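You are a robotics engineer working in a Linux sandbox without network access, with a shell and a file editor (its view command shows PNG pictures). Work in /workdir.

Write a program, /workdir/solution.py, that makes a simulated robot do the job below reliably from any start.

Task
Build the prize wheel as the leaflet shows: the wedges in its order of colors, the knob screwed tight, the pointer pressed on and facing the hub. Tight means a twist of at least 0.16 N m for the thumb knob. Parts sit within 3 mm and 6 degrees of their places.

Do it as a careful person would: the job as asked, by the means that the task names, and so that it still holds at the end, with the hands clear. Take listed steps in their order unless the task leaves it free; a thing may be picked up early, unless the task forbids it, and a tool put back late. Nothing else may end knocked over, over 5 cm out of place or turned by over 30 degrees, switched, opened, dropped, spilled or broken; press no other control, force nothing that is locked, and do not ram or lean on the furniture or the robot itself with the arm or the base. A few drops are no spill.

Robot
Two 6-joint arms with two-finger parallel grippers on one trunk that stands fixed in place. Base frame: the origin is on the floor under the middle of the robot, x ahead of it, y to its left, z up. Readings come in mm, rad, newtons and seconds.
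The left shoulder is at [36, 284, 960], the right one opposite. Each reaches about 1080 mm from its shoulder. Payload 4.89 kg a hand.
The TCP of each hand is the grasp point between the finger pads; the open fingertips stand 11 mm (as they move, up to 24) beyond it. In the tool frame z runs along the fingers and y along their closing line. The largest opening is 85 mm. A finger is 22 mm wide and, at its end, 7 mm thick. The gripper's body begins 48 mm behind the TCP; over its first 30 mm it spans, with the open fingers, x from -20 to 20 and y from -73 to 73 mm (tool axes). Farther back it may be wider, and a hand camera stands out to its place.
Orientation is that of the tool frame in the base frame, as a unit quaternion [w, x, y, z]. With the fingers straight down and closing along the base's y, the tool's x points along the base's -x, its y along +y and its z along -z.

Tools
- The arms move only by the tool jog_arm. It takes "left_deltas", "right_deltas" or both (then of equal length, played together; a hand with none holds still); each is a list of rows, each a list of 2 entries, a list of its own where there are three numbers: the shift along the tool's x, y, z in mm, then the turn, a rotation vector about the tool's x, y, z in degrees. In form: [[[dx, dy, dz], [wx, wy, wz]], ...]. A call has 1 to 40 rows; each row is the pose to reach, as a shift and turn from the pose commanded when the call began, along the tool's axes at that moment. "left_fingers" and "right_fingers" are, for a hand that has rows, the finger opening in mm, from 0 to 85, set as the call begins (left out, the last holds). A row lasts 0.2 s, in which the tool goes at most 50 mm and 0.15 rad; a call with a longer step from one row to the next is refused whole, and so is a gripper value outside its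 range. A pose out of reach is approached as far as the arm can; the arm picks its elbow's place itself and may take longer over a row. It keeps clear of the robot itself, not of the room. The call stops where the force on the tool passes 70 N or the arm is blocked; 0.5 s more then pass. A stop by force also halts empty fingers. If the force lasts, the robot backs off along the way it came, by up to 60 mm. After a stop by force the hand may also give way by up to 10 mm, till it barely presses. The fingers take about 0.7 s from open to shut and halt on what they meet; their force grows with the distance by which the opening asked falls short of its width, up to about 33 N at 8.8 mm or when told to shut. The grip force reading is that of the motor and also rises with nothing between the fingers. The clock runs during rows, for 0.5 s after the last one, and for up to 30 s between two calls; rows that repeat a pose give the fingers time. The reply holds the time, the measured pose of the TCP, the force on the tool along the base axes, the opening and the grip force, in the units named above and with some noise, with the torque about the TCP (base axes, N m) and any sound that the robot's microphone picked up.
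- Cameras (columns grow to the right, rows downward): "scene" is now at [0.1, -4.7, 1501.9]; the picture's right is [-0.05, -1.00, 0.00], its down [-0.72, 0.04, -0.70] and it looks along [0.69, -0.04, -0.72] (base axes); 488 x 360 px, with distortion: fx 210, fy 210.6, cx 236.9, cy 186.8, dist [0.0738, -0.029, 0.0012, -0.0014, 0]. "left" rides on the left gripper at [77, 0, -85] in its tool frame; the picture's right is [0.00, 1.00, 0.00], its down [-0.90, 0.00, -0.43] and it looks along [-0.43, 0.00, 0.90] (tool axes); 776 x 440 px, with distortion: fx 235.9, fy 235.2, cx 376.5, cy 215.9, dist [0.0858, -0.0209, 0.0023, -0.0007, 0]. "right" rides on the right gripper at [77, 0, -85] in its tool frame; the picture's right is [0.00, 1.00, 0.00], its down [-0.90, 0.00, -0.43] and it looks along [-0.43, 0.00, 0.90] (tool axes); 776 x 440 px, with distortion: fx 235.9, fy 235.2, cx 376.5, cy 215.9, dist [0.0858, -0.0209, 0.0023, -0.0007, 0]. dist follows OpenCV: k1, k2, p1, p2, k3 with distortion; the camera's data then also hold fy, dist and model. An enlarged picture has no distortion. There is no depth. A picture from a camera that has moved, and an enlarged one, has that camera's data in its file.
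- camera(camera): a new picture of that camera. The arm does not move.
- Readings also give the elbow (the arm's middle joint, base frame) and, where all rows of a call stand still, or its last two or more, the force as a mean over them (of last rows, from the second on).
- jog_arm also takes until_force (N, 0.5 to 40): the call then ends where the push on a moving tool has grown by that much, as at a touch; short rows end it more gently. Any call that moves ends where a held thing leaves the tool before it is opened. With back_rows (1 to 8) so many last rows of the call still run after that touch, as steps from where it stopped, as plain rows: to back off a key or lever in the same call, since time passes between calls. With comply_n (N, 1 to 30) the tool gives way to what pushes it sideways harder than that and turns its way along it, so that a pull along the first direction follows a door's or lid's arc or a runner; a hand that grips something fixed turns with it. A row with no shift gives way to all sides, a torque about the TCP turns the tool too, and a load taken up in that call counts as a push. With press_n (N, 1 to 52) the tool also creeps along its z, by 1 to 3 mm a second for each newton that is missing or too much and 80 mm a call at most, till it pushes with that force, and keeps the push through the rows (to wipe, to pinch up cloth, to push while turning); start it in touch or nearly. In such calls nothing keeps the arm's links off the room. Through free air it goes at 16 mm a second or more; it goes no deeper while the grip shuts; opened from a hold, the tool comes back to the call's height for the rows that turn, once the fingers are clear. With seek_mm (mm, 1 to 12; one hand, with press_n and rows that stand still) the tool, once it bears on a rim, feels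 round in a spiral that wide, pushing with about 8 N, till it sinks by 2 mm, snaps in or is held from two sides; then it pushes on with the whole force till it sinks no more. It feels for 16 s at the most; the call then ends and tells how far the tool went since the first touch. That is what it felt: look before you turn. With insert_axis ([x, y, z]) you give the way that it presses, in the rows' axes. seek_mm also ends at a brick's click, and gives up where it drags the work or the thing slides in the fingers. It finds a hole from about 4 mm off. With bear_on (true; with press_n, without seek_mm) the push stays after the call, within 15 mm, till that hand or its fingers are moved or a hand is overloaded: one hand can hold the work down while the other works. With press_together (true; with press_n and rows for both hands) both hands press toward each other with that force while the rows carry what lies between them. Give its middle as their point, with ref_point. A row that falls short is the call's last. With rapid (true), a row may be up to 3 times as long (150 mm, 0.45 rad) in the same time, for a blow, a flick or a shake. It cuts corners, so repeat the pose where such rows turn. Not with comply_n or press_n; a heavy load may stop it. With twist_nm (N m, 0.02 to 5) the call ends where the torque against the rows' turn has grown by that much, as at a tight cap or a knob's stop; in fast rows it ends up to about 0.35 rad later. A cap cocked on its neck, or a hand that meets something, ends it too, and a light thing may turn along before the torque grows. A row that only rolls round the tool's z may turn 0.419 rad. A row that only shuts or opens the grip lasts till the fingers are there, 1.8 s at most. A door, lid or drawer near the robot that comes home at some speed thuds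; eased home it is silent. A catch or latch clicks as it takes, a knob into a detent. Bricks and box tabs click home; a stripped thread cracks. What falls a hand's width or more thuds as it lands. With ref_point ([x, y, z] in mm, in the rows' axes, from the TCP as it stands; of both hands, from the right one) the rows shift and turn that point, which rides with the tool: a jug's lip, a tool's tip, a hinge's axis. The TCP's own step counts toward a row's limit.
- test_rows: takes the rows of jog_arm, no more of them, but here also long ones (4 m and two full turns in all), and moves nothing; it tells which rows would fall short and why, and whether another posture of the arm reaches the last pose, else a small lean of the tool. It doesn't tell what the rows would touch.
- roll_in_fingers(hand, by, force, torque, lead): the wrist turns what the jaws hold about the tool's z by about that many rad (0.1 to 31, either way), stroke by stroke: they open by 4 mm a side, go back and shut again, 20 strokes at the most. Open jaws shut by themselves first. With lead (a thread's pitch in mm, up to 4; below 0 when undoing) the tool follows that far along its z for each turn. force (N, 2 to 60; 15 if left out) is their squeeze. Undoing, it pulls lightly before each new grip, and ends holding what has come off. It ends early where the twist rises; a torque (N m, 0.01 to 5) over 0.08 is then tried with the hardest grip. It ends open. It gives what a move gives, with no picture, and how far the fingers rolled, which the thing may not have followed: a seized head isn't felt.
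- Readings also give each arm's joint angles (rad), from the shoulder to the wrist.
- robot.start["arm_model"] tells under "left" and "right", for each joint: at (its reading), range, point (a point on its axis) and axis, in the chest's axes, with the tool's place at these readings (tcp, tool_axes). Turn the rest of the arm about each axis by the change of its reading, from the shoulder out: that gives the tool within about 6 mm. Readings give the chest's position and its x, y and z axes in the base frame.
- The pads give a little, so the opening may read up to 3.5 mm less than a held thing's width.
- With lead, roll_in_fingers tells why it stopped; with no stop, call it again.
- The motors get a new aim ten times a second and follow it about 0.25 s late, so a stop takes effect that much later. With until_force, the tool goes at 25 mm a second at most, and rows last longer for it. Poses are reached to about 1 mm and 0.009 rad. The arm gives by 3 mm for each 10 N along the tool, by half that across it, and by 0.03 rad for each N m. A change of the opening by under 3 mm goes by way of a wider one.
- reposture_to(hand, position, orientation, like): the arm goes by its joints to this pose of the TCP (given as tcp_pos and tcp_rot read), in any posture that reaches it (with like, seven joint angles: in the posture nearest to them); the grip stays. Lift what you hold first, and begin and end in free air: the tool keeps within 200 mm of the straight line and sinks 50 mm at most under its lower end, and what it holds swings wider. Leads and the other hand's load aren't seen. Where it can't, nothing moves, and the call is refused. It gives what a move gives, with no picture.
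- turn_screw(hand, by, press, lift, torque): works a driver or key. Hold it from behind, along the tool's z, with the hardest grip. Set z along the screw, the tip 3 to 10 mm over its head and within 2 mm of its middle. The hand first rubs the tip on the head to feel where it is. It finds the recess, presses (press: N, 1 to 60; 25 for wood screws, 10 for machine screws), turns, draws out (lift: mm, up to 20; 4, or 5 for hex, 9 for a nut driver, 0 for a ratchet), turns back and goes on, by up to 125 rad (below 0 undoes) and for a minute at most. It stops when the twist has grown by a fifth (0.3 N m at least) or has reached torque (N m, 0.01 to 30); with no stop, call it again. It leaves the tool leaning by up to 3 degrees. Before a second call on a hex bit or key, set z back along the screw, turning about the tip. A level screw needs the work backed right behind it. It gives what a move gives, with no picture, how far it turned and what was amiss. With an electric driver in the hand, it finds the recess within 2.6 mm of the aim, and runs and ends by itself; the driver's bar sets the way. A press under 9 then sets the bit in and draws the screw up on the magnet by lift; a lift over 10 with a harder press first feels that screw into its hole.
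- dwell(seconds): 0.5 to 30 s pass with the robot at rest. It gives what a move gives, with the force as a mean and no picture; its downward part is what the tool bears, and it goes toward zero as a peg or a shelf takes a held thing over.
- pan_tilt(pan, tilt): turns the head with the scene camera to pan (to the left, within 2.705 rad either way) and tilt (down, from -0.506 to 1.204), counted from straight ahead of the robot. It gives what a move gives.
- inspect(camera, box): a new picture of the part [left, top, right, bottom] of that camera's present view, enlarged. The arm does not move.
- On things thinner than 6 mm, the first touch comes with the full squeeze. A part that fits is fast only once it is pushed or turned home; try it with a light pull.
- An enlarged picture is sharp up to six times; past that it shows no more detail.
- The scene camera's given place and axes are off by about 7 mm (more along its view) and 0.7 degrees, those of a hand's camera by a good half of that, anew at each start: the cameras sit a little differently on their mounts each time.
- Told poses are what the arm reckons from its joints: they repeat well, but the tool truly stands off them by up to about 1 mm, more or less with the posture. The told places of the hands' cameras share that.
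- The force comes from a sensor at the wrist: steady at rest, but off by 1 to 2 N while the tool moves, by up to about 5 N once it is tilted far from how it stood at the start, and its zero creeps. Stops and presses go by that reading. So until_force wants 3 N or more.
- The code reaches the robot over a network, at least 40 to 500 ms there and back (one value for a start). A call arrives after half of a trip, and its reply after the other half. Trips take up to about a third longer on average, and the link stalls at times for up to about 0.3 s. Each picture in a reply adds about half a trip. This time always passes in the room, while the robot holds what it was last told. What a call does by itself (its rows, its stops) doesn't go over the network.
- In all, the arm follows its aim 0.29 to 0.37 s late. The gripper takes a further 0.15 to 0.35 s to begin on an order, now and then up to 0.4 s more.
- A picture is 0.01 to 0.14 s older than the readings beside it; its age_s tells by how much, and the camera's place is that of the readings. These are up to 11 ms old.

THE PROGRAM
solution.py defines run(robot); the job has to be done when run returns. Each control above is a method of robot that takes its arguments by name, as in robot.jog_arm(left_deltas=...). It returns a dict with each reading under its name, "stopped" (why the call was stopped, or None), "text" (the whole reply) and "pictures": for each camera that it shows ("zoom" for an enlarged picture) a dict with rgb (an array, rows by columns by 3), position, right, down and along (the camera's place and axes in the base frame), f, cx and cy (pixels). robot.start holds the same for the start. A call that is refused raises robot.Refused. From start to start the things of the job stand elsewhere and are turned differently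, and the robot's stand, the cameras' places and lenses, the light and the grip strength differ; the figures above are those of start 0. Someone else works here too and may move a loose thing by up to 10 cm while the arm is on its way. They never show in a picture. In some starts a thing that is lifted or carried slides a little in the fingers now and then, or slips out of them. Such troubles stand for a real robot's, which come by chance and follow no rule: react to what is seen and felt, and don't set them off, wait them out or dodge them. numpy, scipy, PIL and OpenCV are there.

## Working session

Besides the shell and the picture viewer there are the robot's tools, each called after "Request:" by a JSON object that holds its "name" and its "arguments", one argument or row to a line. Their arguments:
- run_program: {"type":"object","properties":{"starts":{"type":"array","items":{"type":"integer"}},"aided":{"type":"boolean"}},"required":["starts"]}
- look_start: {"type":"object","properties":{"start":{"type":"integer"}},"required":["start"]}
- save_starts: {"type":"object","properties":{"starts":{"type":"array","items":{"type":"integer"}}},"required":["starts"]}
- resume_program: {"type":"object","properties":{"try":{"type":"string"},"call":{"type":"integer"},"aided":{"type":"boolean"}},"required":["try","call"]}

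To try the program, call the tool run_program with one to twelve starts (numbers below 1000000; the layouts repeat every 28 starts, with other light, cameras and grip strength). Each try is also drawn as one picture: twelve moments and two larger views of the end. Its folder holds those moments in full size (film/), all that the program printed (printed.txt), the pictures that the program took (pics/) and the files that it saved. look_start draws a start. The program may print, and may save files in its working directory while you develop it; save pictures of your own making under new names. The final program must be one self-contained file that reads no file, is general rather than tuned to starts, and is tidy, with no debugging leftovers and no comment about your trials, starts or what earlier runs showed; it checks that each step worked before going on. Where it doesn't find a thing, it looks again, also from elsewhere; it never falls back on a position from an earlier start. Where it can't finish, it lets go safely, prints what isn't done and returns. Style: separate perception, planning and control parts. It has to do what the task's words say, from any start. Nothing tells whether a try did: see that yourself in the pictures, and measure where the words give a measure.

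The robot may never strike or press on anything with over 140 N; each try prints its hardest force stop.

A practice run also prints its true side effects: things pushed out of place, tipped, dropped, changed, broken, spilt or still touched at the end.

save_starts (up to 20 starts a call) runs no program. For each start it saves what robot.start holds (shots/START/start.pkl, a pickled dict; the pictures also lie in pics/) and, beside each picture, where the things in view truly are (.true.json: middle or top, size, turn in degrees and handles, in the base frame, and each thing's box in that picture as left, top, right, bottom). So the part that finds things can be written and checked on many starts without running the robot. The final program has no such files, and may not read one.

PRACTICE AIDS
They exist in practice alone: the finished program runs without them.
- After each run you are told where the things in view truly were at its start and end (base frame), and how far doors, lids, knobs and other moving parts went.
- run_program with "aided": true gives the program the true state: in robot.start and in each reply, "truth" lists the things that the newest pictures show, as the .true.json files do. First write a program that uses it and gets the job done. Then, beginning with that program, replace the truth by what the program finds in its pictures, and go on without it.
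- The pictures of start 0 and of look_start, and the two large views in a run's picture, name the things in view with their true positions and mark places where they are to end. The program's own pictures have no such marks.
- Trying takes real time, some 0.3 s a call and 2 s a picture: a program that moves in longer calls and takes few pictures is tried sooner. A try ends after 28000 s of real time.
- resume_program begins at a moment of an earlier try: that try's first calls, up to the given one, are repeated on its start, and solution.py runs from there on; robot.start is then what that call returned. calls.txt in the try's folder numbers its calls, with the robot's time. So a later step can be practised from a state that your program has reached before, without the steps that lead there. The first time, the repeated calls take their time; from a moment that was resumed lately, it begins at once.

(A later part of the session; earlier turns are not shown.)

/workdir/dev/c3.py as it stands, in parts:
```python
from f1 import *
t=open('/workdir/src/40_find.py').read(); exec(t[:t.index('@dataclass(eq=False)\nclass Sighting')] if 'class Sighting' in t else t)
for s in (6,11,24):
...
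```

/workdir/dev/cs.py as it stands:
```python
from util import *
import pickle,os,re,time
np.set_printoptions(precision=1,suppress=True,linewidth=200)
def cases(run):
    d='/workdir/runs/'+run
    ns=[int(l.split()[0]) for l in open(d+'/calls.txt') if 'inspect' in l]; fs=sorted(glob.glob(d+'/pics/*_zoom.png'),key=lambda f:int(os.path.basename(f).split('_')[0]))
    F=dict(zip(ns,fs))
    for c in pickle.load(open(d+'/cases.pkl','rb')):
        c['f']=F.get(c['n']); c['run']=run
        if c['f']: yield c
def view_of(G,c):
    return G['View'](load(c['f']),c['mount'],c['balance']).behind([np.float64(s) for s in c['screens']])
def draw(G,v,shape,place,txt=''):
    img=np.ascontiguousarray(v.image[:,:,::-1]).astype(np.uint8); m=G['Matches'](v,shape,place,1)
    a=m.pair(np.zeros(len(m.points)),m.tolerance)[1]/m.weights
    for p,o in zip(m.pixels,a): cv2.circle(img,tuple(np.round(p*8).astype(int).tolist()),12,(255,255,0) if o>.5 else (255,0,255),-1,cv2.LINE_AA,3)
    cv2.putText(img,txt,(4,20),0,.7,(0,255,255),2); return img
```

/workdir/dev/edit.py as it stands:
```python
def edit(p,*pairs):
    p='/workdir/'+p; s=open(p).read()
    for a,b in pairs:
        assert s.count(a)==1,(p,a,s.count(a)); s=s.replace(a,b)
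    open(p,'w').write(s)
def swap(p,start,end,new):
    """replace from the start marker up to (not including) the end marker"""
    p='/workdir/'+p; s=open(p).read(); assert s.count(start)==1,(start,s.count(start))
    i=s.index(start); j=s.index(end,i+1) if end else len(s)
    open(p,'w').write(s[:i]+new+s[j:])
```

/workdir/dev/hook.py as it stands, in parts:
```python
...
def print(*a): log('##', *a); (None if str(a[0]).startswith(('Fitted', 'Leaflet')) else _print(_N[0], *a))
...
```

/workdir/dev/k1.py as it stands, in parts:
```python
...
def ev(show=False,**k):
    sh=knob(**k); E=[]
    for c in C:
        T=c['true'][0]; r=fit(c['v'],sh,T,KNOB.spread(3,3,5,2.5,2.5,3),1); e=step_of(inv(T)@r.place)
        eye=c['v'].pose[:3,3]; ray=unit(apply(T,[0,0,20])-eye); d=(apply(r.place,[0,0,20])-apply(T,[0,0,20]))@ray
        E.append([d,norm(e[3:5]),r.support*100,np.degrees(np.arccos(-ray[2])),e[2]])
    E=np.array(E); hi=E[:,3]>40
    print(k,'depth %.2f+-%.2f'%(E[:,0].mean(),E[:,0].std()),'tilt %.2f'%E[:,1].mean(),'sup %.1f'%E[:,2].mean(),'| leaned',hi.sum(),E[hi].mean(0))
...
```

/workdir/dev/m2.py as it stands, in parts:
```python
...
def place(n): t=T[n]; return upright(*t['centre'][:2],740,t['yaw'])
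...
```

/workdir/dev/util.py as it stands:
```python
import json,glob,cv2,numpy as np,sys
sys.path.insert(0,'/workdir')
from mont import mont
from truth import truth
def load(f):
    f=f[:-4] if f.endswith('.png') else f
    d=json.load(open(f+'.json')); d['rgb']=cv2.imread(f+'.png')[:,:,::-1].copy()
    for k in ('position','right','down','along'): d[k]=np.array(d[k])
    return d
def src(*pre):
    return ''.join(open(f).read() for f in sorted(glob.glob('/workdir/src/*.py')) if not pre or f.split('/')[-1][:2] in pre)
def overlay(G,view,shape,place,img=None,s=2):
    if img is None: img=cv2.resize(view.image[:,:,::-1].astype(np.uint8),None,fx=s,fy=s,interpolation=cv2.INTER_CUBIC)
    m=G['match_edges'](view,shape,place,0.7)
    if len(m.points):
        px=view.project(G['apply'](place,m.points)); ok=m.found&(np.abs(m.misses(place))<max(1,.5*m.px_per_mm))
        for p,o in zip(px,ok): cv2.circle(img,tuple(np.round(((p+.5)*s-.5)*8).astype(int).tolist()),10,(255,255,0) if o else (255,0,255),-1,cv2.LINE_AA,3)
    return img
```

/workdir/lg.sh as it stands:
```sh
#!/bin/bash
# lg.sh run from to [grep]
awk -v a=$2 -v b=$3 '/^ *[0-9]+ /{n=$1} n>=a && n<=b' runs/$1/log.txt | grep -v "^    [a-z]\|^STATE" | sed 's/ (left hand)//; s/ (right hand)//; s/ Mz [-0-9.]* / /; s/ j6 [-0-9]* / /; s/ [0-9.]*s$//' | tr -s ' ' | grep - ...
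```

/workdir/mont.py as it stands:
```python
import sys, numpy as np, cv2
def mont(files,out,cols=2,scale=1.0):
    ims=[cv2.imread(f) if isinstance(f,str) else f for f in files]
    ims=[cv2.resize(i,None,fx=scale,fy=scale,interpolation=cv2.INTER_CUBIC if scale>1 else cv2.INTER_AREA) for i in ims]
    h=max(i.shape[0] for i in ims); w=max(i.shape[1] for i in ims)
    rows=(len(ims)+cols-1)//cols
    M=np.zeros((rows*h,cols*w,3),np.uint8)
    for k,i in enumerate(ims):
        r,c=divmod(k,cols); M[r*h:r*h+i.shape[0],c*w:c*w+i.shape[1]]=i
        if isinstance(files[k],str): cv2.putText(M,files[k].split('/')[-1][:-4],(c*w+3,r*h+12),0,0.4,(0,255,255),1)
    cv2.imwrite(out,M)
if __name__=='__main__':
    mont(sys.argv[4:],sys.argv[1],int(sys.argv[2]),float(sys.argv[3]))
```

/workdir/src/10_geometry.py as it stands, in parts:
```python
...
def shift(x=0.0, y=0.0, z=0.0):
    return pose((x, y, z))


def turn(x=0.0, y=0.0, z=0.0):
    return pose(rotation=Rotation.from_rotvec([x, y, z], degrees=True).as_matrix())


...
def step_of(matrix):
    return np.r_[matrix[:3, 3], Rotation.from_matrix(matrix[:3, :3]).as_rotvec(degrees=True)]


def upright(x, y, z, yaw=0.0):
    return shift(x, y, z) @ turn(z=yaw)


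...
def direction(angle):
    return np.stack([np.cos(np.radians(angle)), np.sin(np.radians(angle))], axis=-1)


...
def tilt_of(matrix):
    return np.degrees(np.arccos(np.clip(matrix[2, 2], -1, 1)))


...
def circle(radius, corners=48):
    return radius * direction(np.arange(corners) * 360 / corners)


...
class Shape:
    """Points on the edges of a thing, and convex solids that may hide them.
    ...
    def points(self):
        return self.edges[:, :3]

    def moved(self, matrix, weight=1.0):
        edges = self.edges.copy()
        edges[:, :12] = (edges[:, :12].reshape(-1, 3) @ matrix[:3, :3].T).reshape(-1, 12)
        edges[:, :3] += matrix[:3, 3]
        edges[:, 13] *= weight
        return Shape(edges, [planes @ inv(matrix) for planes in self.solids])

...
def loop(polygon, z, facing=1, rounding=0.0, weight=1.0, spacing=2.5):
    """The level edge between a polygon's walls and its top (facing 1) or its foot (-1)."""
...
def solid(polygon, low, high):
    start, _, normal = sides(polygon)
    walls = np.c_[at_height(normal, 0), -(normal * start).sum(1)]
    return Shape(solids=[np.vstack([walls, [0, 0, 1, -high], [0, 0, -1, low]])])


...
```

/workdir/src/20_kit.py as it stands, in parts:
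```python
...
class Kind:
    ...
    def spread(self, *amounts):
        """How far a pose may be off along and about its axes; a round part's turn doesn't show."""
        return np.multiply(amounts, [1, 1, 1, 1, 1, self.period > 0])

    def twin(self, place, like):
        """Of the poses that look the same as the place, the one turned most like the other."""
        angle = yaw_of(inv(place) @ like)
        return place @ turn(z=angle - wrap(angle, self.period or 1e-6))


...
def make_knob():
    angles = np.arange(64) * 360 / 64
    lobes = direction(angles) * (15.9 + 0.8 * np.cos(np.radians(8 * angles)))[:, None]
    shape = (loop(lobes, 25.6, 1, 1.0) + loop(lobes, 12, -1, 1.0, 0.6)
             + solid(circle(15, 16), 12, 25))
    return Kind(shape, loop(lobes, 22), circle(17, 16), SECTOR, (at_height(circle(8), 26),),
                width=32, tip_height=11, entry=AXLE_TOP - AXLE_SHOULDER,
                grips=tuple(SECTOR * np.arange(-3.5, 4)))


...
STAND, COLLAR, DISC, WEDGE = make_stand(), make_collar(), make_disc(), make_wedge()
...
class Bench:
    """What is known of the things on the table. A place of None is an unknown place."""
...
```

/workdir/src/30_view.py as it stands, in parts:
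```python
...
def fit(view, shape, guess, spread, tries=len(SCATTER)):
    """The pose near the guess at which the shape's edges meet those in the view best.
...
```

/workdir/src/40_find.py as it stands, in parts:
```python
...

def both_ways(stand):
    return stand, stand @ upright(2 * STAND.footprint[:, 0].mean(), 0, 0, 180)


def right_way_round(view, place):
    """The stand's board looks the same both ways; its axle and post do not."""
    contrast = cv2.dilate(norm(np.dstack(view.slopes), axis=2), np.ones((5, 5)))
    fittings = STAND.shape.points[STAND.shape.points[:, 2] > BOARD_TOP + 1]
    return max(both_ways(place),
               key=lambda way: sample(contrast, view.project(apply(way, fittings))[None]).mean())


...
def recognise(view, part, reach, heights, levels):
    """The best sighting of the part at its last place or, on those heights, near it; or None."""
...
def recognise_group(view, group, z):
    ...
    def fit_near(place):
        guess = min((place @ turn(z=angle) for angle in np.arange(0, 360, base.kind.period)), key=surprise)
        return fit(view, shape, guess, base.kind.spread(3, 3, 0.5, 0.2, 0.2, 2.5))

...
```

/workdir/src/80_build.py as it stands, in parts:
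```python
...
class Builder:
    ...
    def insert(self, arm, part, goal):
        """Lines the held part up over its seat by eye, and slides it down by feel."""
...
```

```bash
cd /workdir/dev && sed -i '/^ev(neck=0)/,$d' k1.py && cat >> k1.py <<'E'
for n in (0,9.6,9.8,10,10.2): ev(r=15.72,neck=n)
for top,low in ((25.6,12.4),(25.2,12),(26,12),(25.6,11.6),(26,12.4),(25.2,11.6)): ev(r=15.72,neck=10,top=top,low=low)
for f in (0,1): ev(r=15.72,neck=10,foot=f)
for a in (.7,.9): ev(r=15.72,neck=10,a=a)
E
python3 k1.py
```

```text
45
{'r': 15.72, 'neck': 0} depth -0.06+-0.74 tilt 1.27 sup 89.1 | leaned 5 [ 0.5  1.6 87.2 44.1 -0. ]
{'r': 15.72, 'neck': 9.6} depth -0.25+-0.75 tilt 1.74 sup 88.1 | leaned 5 [-0.7  3.1 86.  44.1  0.9]
{'r': 15.72, 'neck': 9.8} depth -0.16+-0.74 tilt 1.54 sup 88.1 | leaned 5 [-0.4  2.6 87.8 44.1  0.6]
{'r': 15.72, 'neck': 10} depth -0.10+-0.74 tilt 1.22 sup 88.0 | leaned 5 [-0.   2.  87.6 44.1  0.3]
{'r': 15.72, 'neck': 10.2} depth -0.00+-0.80 tilt 1.09 sup 87.5 | leaned 5 [ 0.4  1.4 87.6 44.1  0. ]
{'r': 15.72, 'neck': 10, 'top': 25.6, 'low': 12.4} depth -0.59+-0.73 tilt 0.81 sup 89.7 | leaned 5 [-0.5  1.1 89.9 44.1  0.6]
{'r': 15.72, 'neck': 10, 'top': 25.2, 'low': 12} depth -0.90+-0.81 tilt 1.17 sup 89.0 | leaned 5 [-1.1  1.8 89.5 44.1  1.3]
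{'r': 15.72, 'neck': 10, 'top': 26, 'low': 12} depth 0.74+-0.78 tilt 1.50 sup 86.4 | leaned 5 [ 1.2  2.2 86.2 44.1 -0.6]
{'r': 15.72, 'neck': 10, 'top': 25.6, 'low': 11.6} depth 0.43+-0.74 tilt 1.74 sup 86.2 | leaned 5 [ 0.5  2.9 85.8 44.1  0.1]
{'r': 15.72, 'neck': 10, 'top': 26, 'low': 12.4} depth 0.24+-0.77 tilt 1.06 sup 88.1 | leaned 5 [ 0.7  1.3 88.  44.1 -0.4]
{'r': 15.72, 'neck': 10, 'top': 25.2, 'low': 11.6} depth -0.42+-0.81 tilt 1.64 sup 87.4 | leaned 5 [-0.7  2.6 87.  44.1  1.1]
{'r': 15.72, 'neck': 10, 'foot': 0} depth 0.04+-0.84 tilt 1.01 sup 87.4 | leaned 5 [ 0.7  1.2 88.2 44.1 -0.2]
{'r': 15.72, 'neck': 10, 'foot': 1} depth -0.20+-0.74 tilt 1.65 sup 88.1 | leaned 5 [-0.6  2.8 86.8 44.1  0.8]
{'r': 15.72, 'neck': 10, 'a': 0.7} depth -0.17+-0.77 tilt 1.10 sup 86.7 | leaned 5 [-0.1  2.  86.4 44.1  0.4]
{'r': 15.72, 'neck': 10, 'a': 0.9} depth -0.05+-0.71 tilt 1.35 sup 86.6 | leaned 5 [ 0.1  2.  87.  44.1  0.3]
```

```bash
cd /workdir/dev && sed -i '/^for n in (0,9.6/,$d' k1.py && cat >> k1.py <<'E'
for r,top,low,f in ((15.85,25.4,12.4,.4),(15.9,25.2,12.4,.4),(15.95,25,12.4,.4),(15.95,25.2,12.7,.4),(16,25,12.7,.4),(16,25,13,.4),(15.9,25.4,12.7,.4)): ev(r=r,neck=10,top=top,low=low,foot=f)
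E
python3 k1.py
```

```text
45
{'r': 15.85, 'neck': 10, 'top': 25.4, 'low': 12.4, 'foot': 0.4} depth -0.07+-0.58 tilt 0.79 sup 90.4 | leaned 5 [-0.2  1.2 89.5 44.1  0.4]
{'r': 15.9, 'neck': 10, 'top': 25.2, 'low': 12.4, 'foot': 0.4} depth -0.07+-0.59 tilt 0.74 sup 90.5 | leaned 5 [-0.5  1.1 90.  44.1  0.7]
{'r': 15.95, 'neck': 10, 'top': 25, 'low': 12.4, 'foot': 0.4} depth -0.11+-0.57 tilt 0.67 sup 90.2 | leaned 5 [-0.6  1.2 89.  44.1  0.8]
{'r': 15.95, 'neck': 10, 'top': 25.2, 'low': 12.7, 'foot': 0.4} depth 0.01+-0.56 tilt 0.52 sup 91.2 | leaned 5 [-0.4  0.7 91.  44.1  0.6]
{'r': 16, 'neck': 10, 'top': 25, 'low': 12.7, 'foot': 0.4} depth -0.02+-0.55 tilt 0.51 sup 90.6 | leaned 5 [-0.6  0.7 89.9 44.1  0.8]
{'r': 16, 'neck': 10, 'top': 25, 'low': 13, 'foot': 0.4} depth -0.25+-0.62 tilt 0.59 sup 90.4 | leaned 5 [-0.9  0.2 90.1 44.1  0.9]
{'r': 15.9, 'neck': 10, 'top': 25.4, 'low': 12.7, 'foot': 0.4} depth 0.01+-0.58 tilt 0.55 sup 90.9 | leaned 5 [-0.2  0.6 90.7 44.1  0.4]
```

```bash
cd /workdir && for s in 0 20 24 27 3 9; do echo "-- $s: $(grep -B22 'twist of' runs/012_start$s/log.txt | grep -o 'Mz [-0-9.]*' | cut -c4- | tr '\n' ' ')"; grep -c snap runs/012_start$s/log.txt; done; ./lg.sh 012_start0 336 347 | cut -c1-170
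```

```text
-- 0: -0.01 -0.01 0.0 0.0 0.0 0.0 -0.03 0.19 0.21 0.21 0.27 0.26 0.35 0.26 0.26 0.2 0.62 0.6 0.55 0.49 
1
-- 20: 0.0 0.01 0.01 0.02 0.01 0.01 0.01 -0.05 0.22 0.27 0.3 0.27 0.26 0.28 0.24 0.56 0.5 0.47 0.46 
6
-- 24: 0.02 0.02 0.02 0.02 0.02 -0.01 0.22 0.24 0.3 0.3 0.25 0.26 0.31 0.28 0.26 0.24 0.37 0.37 0.35 0.31 
1
-- 27: 0.01 -0.02 -0.01 -0.01 0.0 -0.01 0.0 -0.05 0.29 0.27 0.23 0.21 0.29 0.24 0.19 0.15 0.51 0.48 0.44 0.39 
4
-- 3: 0.04 0.04 0.04 0.03 0.21 0.22 0.29 0.3 0.31 0.29 0.35 0.33 0.28 0.26 0.42 0.35 0.25 0.17 0.46 0.41 0.4 0.38 
4
-- 9: 0.01 0.02 0.02 0.0 0.02 0.22 0.25 0.26 0.28 0.26 0.25 0.22 0.31 0.28 0.27 0.23 0.27 0.33 0.29 0.27 0.27 
2
 336 661s r n1 fingers=28.0 [751.8 -37.2 840.9] F [ 0.2 -1.2 0.7] g 31.5 9.5 
 337 664s r n7 rapid=True twist=0.1 [753.8 -37.1 840.3] F [ 3.2 0.1 -0.4] g 31.5 9.5 
 338 666s r n5 rapid=True twist=0.1 [752.2 -38.7 839.9] F [ 1.7 -3. -0.2] g 31.5 9.7 
 339 667s r n1 fingers=48.0 [751.9 -37.8 840. ] F [-0.5 -0.8 0.1] g 48.3 0.0 
 340 669s r n7 rapid=True [752.8 -36.5 839.4] F [-0.7 -0.8 -0.5] g 48.3 0.0 
 341 671s r n5 rapid=True [751.1 -36.6 839.9] F [ 0. -1.1 -0.7] g 48.3 0.0 
 342 673s r n1 fingers=28.0 [751.2 -36.9 839.9] F [-0.2 -1.1 -0.1] g 31.5 9.8 
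 343 675s r n7 rapid=True twist=0.1 [754.1 -37.3 839.4] F [ 1.9 -0.2 -0.2] g 31.5 9.6 
 344 677s r n5 rapid=True twist=0.1 [752.4 -38.6 839. ] F [1.1 1.8 0. ] g 31.5 9.8 row 5: the torque grew by the amount asked
 345 679s r n1 fingers=48.0 [752.4 -38.6 839.1] F [ 0.1 -0.1 0. ] g 48.3 0.0 
 346 680s r n3 [752.4 -38.6 878.9] F [-0.3 -1. -0.1] g 48.3 0.1 
347 sight knob [751.7 -37.8 804.8] y20.4 t0.9 sup 0.90 col 0.01 moved [-0.4 0.9 -1.1 1.9 0.3 12.5] free [-0.1 0.5 -0.3] 0.90 err [-0.5 -0.6 -0.2 0.8 -0.3 -0.6] tilt 0
plan knob right lean 0 head 158 cost -60 [751.7 -37.8 804.8] y65.4 t0.9
```

```bash
cd /workdir && for f in runs/012_*/log.txt runs/011_*/log.txt; do grep -B2 "don't hold" $f | sed 's/ (left hand)//; s/ (right hand)//; s/ Mz [-0-9.]* / /; s/ j6 [-0-9]* / /; s/F \[[^]]*\]//' | tr -s ' ' | cut -c1-150 | sed "s|^|${f:5:11} |"; done
```

```text
012_start0/  164 349s r n3 until=10 [ 854.1 -539.7 787.3] g 11.9 33.5 
012_start0/  165 354s r n26 [ 778.7 -329.4 867.2] g 0.0 26.7 thud row 19: the held thing left the tool
012_start0/ ## Trouble with the orange wedge: the fingers don't hold it
012_start24  189 354s r n3 until=10 [ 732.2 -229.9 787.8] g 11.9 30.4 
012_start24  190 356s r n26 [ 735.8 -185.6 867.1] g 0.0 24.8 row 10: the held thing left the tool
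012_start24 ## Trouble with the black wedge: the fingers don't hold it
012_start24 --
012_start24  207 405s r n1 fingers=0.0 [ 830. -226.2 775.2] g 11.9 30.4 
012_start24  208 407s r n3 until=10 [ 830.6 -226. 790.1] g 0.0 24.5 row 3: TOUCH
012_start24 ## Trouble with the black wedge: the fingers don't hold it
012_start27  181 370s l n3 until=10 [ 749.5 -121.7 786.7] g 11.9 36.3 
012_start27  182 372s l n24 [775.1 -81.3 859.7] g 0.0 27.0 row 9: the held thing left the tool
012_start27 ## Trouble with the white wedge: the fingers don't hold it
012_start27 --
012_start27  239 480s r n3 until=10 [ 940.2 -410.6 787.5] g 11.6 36.5 
012_start27  240 483s r n19 [ 908.9 -159. 859.6] g 0.0 30.0 row 13: the held thing left the tool
012_start27 ## Trouble with the orange wedge: the fingers don't hold it
012_start27 --
012_start27  331 643s r n3 until=10 [ 833.3 -107.5 786.5] g 11.9 37.0 
012_start27  332 644s r n26 [ 833.7 -108.2 800.5] g 0.0 26.4 row 3: the held thing left the tool
012_start27 ## Trouble with the purple wedge: the fingers don't hold it
012_start9/  97 236s l n3 until=10 [853.2 270.9 787.9] g 11.7 21.0 
012_start9/  98 240s l n26 [900.9 211.5 868.8] g 0.0 15.4 row 17: the held thing left the tool
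012_start9/ ## Trouble with the yellow wedge: the fingers don't hold it
```

```bash
cd /workdir && python3 - <<'E'
import sys; sys.path.insert(0,'dev')
from edit import *
edit('src/20_kit.py',
("""(15.9 + 0.8 * np.cos(np.radians(8 * angles)))[:, None]
    shape = (loop(lobes, 25.6, 1, 1.0) + loop(lobes, 12, -1, 1.0, 0.6)
             + solid(circle(15, 16), 12, 25))""",
"""(15.95 + 0.8 * np.cos(np.radians(8 * angles)))[:, None]
    head = loop(lobes, 25.3, 1, 1.0) + loop(lobes, 12.7, -1, 1.0, 0.6)
    shape = head + solid(circle(15, 16), 12.7, 25) + loop(circle(10, 32), 0.4, -1, weight=0.6)"""),
("""    def twin(self, place, like):""",
"""    def lookalikes(self, place):
        \"\"\"The poses in which the plan looks as it does at this place.\"\"\"
        middle = self.plan.points.mean(0)
        return [place @ shift(*middle) @ turn(z=angle) @ shift(*-middle)
                for angle in np.arange(0, 360, min(self.period, 180))]

    def twin(self, place, like):"""))
edit('src/40_find.py',
("""def both_ways(stand):
    return stand, stand @ upright(2 * STAND.footprint[:, 0].mean(), 0, 0, 180)


""",""),
("max(both_ways(place),","max(STAND.lookalikes(place),"),
("""        guess = min((place @ turn(z=angle) for angle in np.arange(0, 360, base.kind.period)), key=surprise)
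""","""        guess = min(base.kind.lookalikes(place), key=surprise)
"""))
E
cat > dev/c1.py <<'E'
from cs import *
exec(src('10','20','30','40')); G=globals()
B=Bench(); P={p.name:p for p in B.parts}; out=[]
print(STAND.plan.points.mean(0),DISC.plan.points.mean(0))
for c in cases('012_start11'):
    if c['what']=='sight' and c['n']>=305 and c['n']<345:
        p=P[c['name']]; p.place=c['place']; v=view_of(G,c); r=recognise(v,p,*c['args'])
        print(c['n'],c['name'],c['true'][0][:3,3],c['true'][1],r and (r.place[:3,3],tilt_of(r.place),r.support))
        if r: out.append(draw(G,v,p.kind.shape,r.place,str(c['n'])))
mont(out,'/tmp/m.png',3,.7)
E
cd dev && python3 c1.py
```

```text
[20.  0. 19.] [ 0.  0. 10.]
307 hub cover [917.  86. 783.] 5 (array([916.9,  86.6, 786.6]), np.float64(4.177886990697647), np.float64(0.8577615760025895))
326 hub cover [917.  86. 783.] 5 (array([925.5,  83.5, 774.6]), np.float64(4.726981430579482), np.float64(0.7841986944685166))
335 hub cover [917.  86. 783.] 5 (array([924.4,  84. , 775.5]), np.float64(4.961344338087943), np.float64(0.751095295771211))
```

View /tmp/m.png

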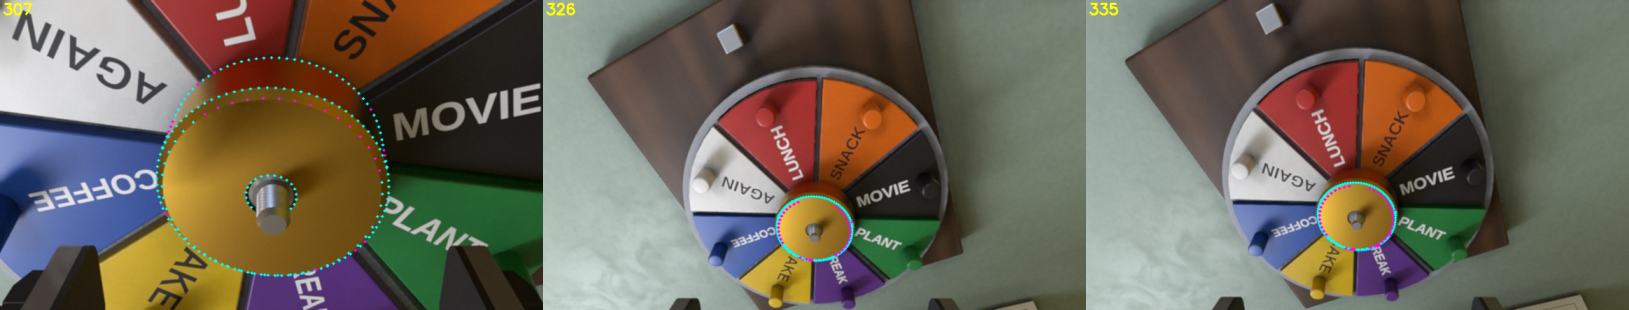

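```bash
cd /workdir && grep -h " group " runs/012_*/log.txt | awk '{print $3}' | sort | uniq -c; for f in runs/012_*/log.txt; do grep " group " $f | sed "s|^|${f:9:7} |" | sed -E 's/\[[^]]*\] y[-0-9.]* t[0-9.]* //' ; done | grep -E "sup 0\.[3-5]" | cut -c1-140; python3 mont.py /tmp/m.png 2 1 runs/012_start9/o484_group.jpg runs/012_start27/o573_group.jpg runs/012_start17/o260_group.jpg runs/012_start3/o470_group.jpg
```

```text
    267 disc
     90 stand
start0/ 286 group disc sup 0.59 moved [0.1 0.1] 0.1 err [-1.4 -0.3 -0.1 -0.1  0.1  0.6] tilt 0 0.6s
start11 137 group disc sup 0.59 moved [-0.6  0.2] -0.0 err [ 1.3 -0.4 -0.5  0.  -0.1  0.6] tilt 0 0.4s
start11 207 group disc sup 0.59 moved [ 0.  -0.3] 0.0 err [ 0.6  0.2  0.2 -0.  -0.   0.1] tilt 0 0.5s
start11 279 group disc sup 0.58 moved [-0.2  0.3] 0.0 err [ 0.6 -0.4 -0.4 -0.2 -0.  -0. ] tilt 0 0.6s
start11 288 group disc sup 0.58 moved [-0.   0.2] -0.3 err [ 0.8 -0.5 -0.3 -0.1 -0.1  0.6] tilt 0 0.6s
start11 316 group stand sup 0.41 moved [3.6 0.4] 0.4 err [10.5 -0.3 -0.2  0.  -0.   0.2] tilt 0 0.6s
start11 323 group stand sup 0.58 moved [-26.1  -0.7] -179.6 err [  40.3   -0.3   -0.1   -0.1   -0.1 -179.8] tilt 0 0.6s
start11 324 group disc sup 0.55 moved [40.7  1.5] -180.0 err [-0.4 -0.  -0.1 -0.  -0.1 -0.1] tilt 0 0.7s
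start11 332 group stand sup 0.59 moved [54.1  1.9] -179.7 err [ 0.2 -0.3 -0.1 -0.1  0.   0.1] tilt 0 0.7s
start11 333 group disc sup 0.56 moved [0.5 0.2] -180.0 err [-0.3 -0.1 -0.2 -0.1 -0.2 -0.1] tilt 0 0.8s
start11 341 group stand sup 0.42 moved [2.6 0.3] 0.3 err [11.6 -0.3 -0.2 -0.   0.1  0.1] tilt 0 0.6s
start11 347 group stand sup 0.57 moved [-26.3  -0.9] -179.7 err [  40.5   -0.1   -0.    -0.1   -0.1 -179.9] tilt 0 0.6s
start11 348 group disc sup 0.54 moved [40.6  1.5] 179.9 err [-0.1  0.2 -0.  -0.1 -0.1 -0.1] tilt 0 0.7s
start24 261 group disc sup 0.54 moved [ 0.9 -1. ] 0.5 err [ 0.6  1.2 -0.2  0.   0.  -0.1] tilt 0 0.6s
start24 264 group disc sup 0.55 moved [-0.2  0.2] -0.3 err [ 0.4  1.  -0.2  0.1  0.  -0.4] tilt 0 0.5s
start24 270 group disc sup 0.57 moved [-0.1  0. ] -0.1 err [ 0.3  0.9 -0.2 -0.   0.1 -0.5] tilt 0 0.6s
start24 316 group disc sup 0.59 moved [ 0.1 -0.5] -0.1 err [-0.6  0.9 -0.2 -0.   0.   0.3] tilt 0 0.7s
start24 325 group disc sup 0.59 moved [-0.6  0.1] 0.1 err [-0.7  0.2 -0.1 -0.  -0.   0.4] tilt 0 0.8s
start27 206 group disc sup 0.59 moved [ 0.1 -0.6] 0.2 err [ 0.9 -0.5 -0.2 -0.  -0.1  0.1] tilt 0 0.3s
start27 222 group disc sup 0.58 moved [-3.6  1.3] 0.0 err [-3.1  0.8  0.4  0.1 -0.  -0.2] tilt 0 0.2s
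start27 279 group disc sup 0.58 moved [0.4 0.1] 0.1 err [-2.1  1.6  0.5 -0.2 -0.  -0.2] tilt 0 0.5s
start27 282 group disc sup 0.55 moved [-0.1 -0.1] 0.1 err [-2.2  1.4  0.3 -0.2 -0.  -0.1] tilt 0 0.5s
start27 285 group disc sup 0.55 moved [ 0.5 -0.4] -0.5 err [-1.7  1.1  0.3 -0.1  0.1 -0.7] tilt 0 0.5s
start27 302 group disc sup 0.54 moved [-0.7 -0.1] -0.2 err [-2.7  1.4  0.3  0.1 -0.1 -0.3] tilt 0 0.6s
start27 305 group disc sup 0.58 moved [ 0.2 -0.4] -0.1 err [-2.4  1.1 -0.1 -0.1  0.1 -0.5] tilt 0 0.6s
start27 311 group disc sup 0.53 moved [0.2 0.1] 0.0 err [-2.3  1.1 -0.2 -0.1 -0.1 -0.5] tilt 0 0.6s
start27 355 group disc sup 0.58 moved [-2.   0.7] -0.4 err [-1.5  0.8 -0.5 -0.   0.1 -0.6] tilt 0 0.6s
start27 364 group disc sup 0.59 moved [-0.   0.8] 2.8 err [-1.6  1.5 -0.5 -0.   0.1 -0.7] tilt 0 0.6s
start27 560 group stand sup 0.43 moved [-4.3  0.5] -0.2 err [ -4.    0.4   0.6   0.   -0.1 179.6] tilt 0 0.6s
start27 573 group disc sup 0.59 moved [-39.7   5. ] -0.2 err [ 0.2  0.5  0.2  0.1 -0.1 -0.4] tilt 0 0.7s
start27 586 group stand sup 0.42 moved [ 4.4 -1.6] -0.6 err [  4.7  -0.9  -0.1  -0.1  -0.  179.3] tilt 0 0.5s
start27 599 group disc sup 0.59 moved [-39.6   5.3] 0.0 err [ 0.2  0.8  0.1  0.1 -0.1 -0.4] tilt 0 0.6s
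start27 610 group stand sup 0.38 moved [ 1.8 -1. ] -0.2 err [  1.9  -0.4   0.    0.1   0.  179.7] tilt 0 0.4s
start27 623 group disc sup 0.59 moved [-39.7   5.1] -0.0 err [ 0.3  0.4  0.3  0.1 -0.1 -0.4] tilt 0 0.6s
start27 636 group stand sup 0.42 moved [ 5.8 -1.3] -0.3 err [  6.2  -0.6   0.1   0.1  -0.  179.5] tilt 0 0.4s
start3/ 470 group stand sup 0.59 moved [-20.7  39.1] 179.9 err [-0.3 -0.8 -0.1  0.  -0.   0.2] tilt 0 0.6s
```

View /tmp/m.png

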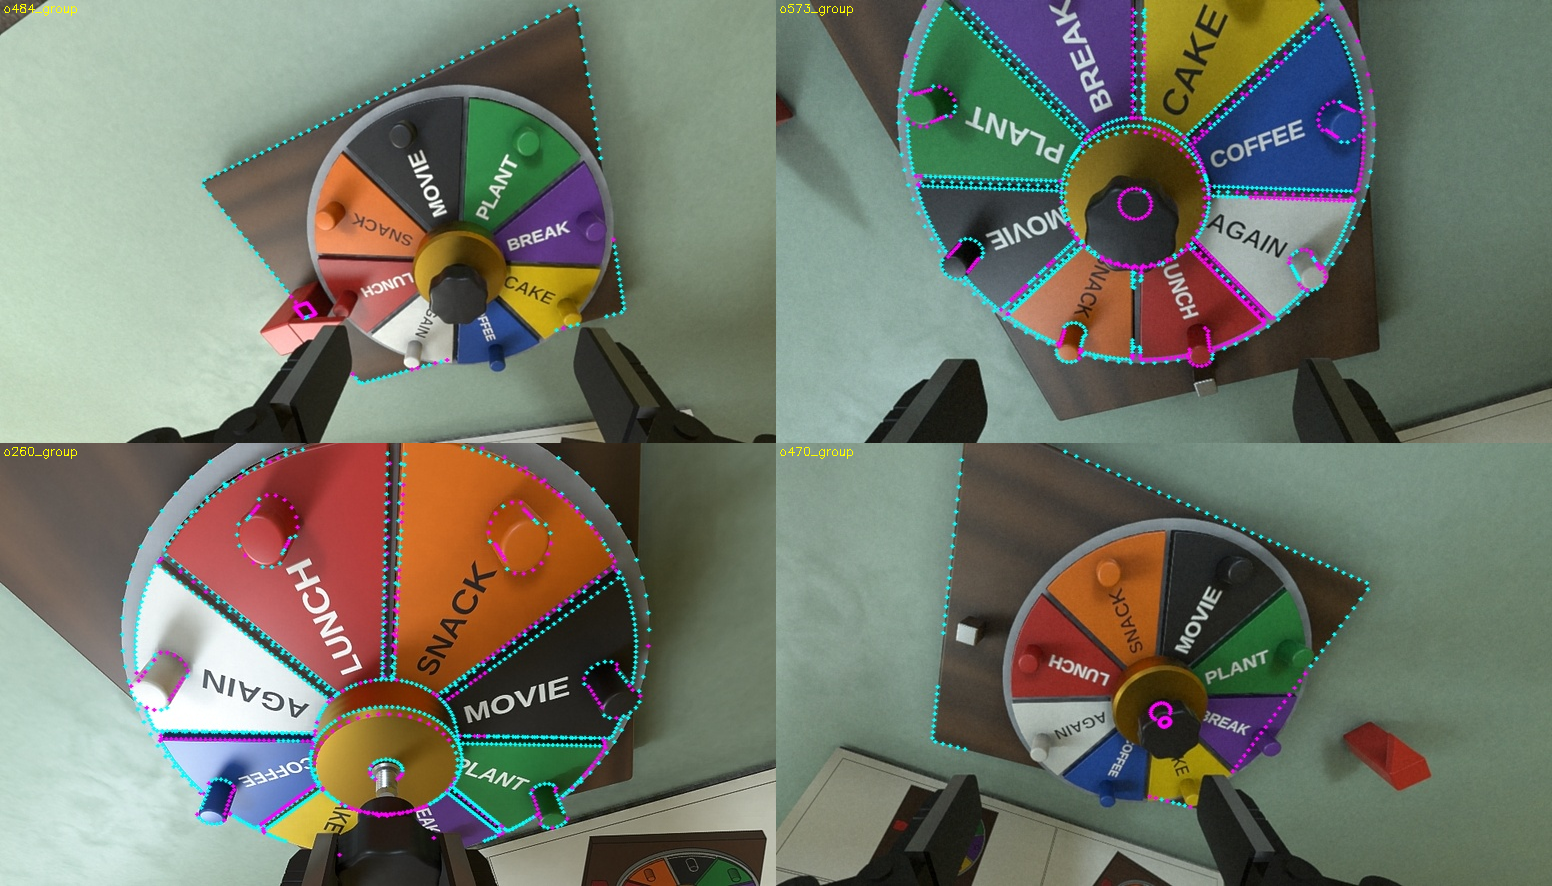

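```bash
cd /workdir && cat > dev/g1.py <<'E'
from cs import *
exec(src('10','20','30','40')); G=globals()
B=Bench(); P={p.name:p for p in [B.stand]+B.parts}
C=[c for s in (0,11,24,27,9) for c in cases('012_start%d'%s) if c['what']=='group' and len(c['group'])>3][::3]
print(len(C)); rng=np.random.default_rng(1)
R={}
for c in C:
    v=view_of(G,c); grp=[]
    for n,pl in c['group']: P[n].place=pl; grp.append(P[n])
    base=grp[0].place
    if norm(base[:2,3]-c['true'][0][:2,3])>10: continue
    for w in (1,.4,.15):
        sh=sum((t.kind.shape.moved(inv(base)@t.place,w if t.kind is WEDGE else 1) for t in grp),Shape())
        sp=DISC.spread(3,3,.5,.2,.2,2.5); r=fit(v,sh,base,sp,40)
        e=step_of(inv(DISC.twin(c['true'][0],r.place))@r.place)
        a=fit(v,sh,r.place@turn(z=17),sp,40); b=fit(v,sh,r.place@shift(*16*direction(c['n']*77)),sp,40)
        f=lambda x: x.support if norm(step_of(inv(r.place)@x.place))>2 else np.nan
        R.setdefault(w,[]).append([r.support,f(a),f(b),norm(e[:2]),abs(e[5])])
np.set_printoptions(precision=2)
for w,L in R.items():
    L=np.array(L); print(w,'right',np.percentile(L[:,0],[0,10,50]),'turned',np.nanpercentile(L[:,1],[50,90,100]),'shifted',np.nanpercentile(L[:,2],[50,90,100]),'err',L[:,3:].mean(0))
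E
cd dev && time python3 g1.py
```

```text
40
1 right [0.53 0.59 0.65] turned [0.3  0.36 0.39] shifted [0.17 0.2  0.22] err [1.38 0.27]
0.4 right [0.43 0.54 0.64] turned [0.34 0.39 0.43] shifted [0.16 0.19 0.23] err [1.39 0.29]
0.15 right [0.31 0.38 0.59] turned [0.34 0.41 0.43] shifted [0.15 0.19 0.21] err [1.38 0.3 ]
real	0m18.638s
user	0m18.610s
sys	0m0.112s
```

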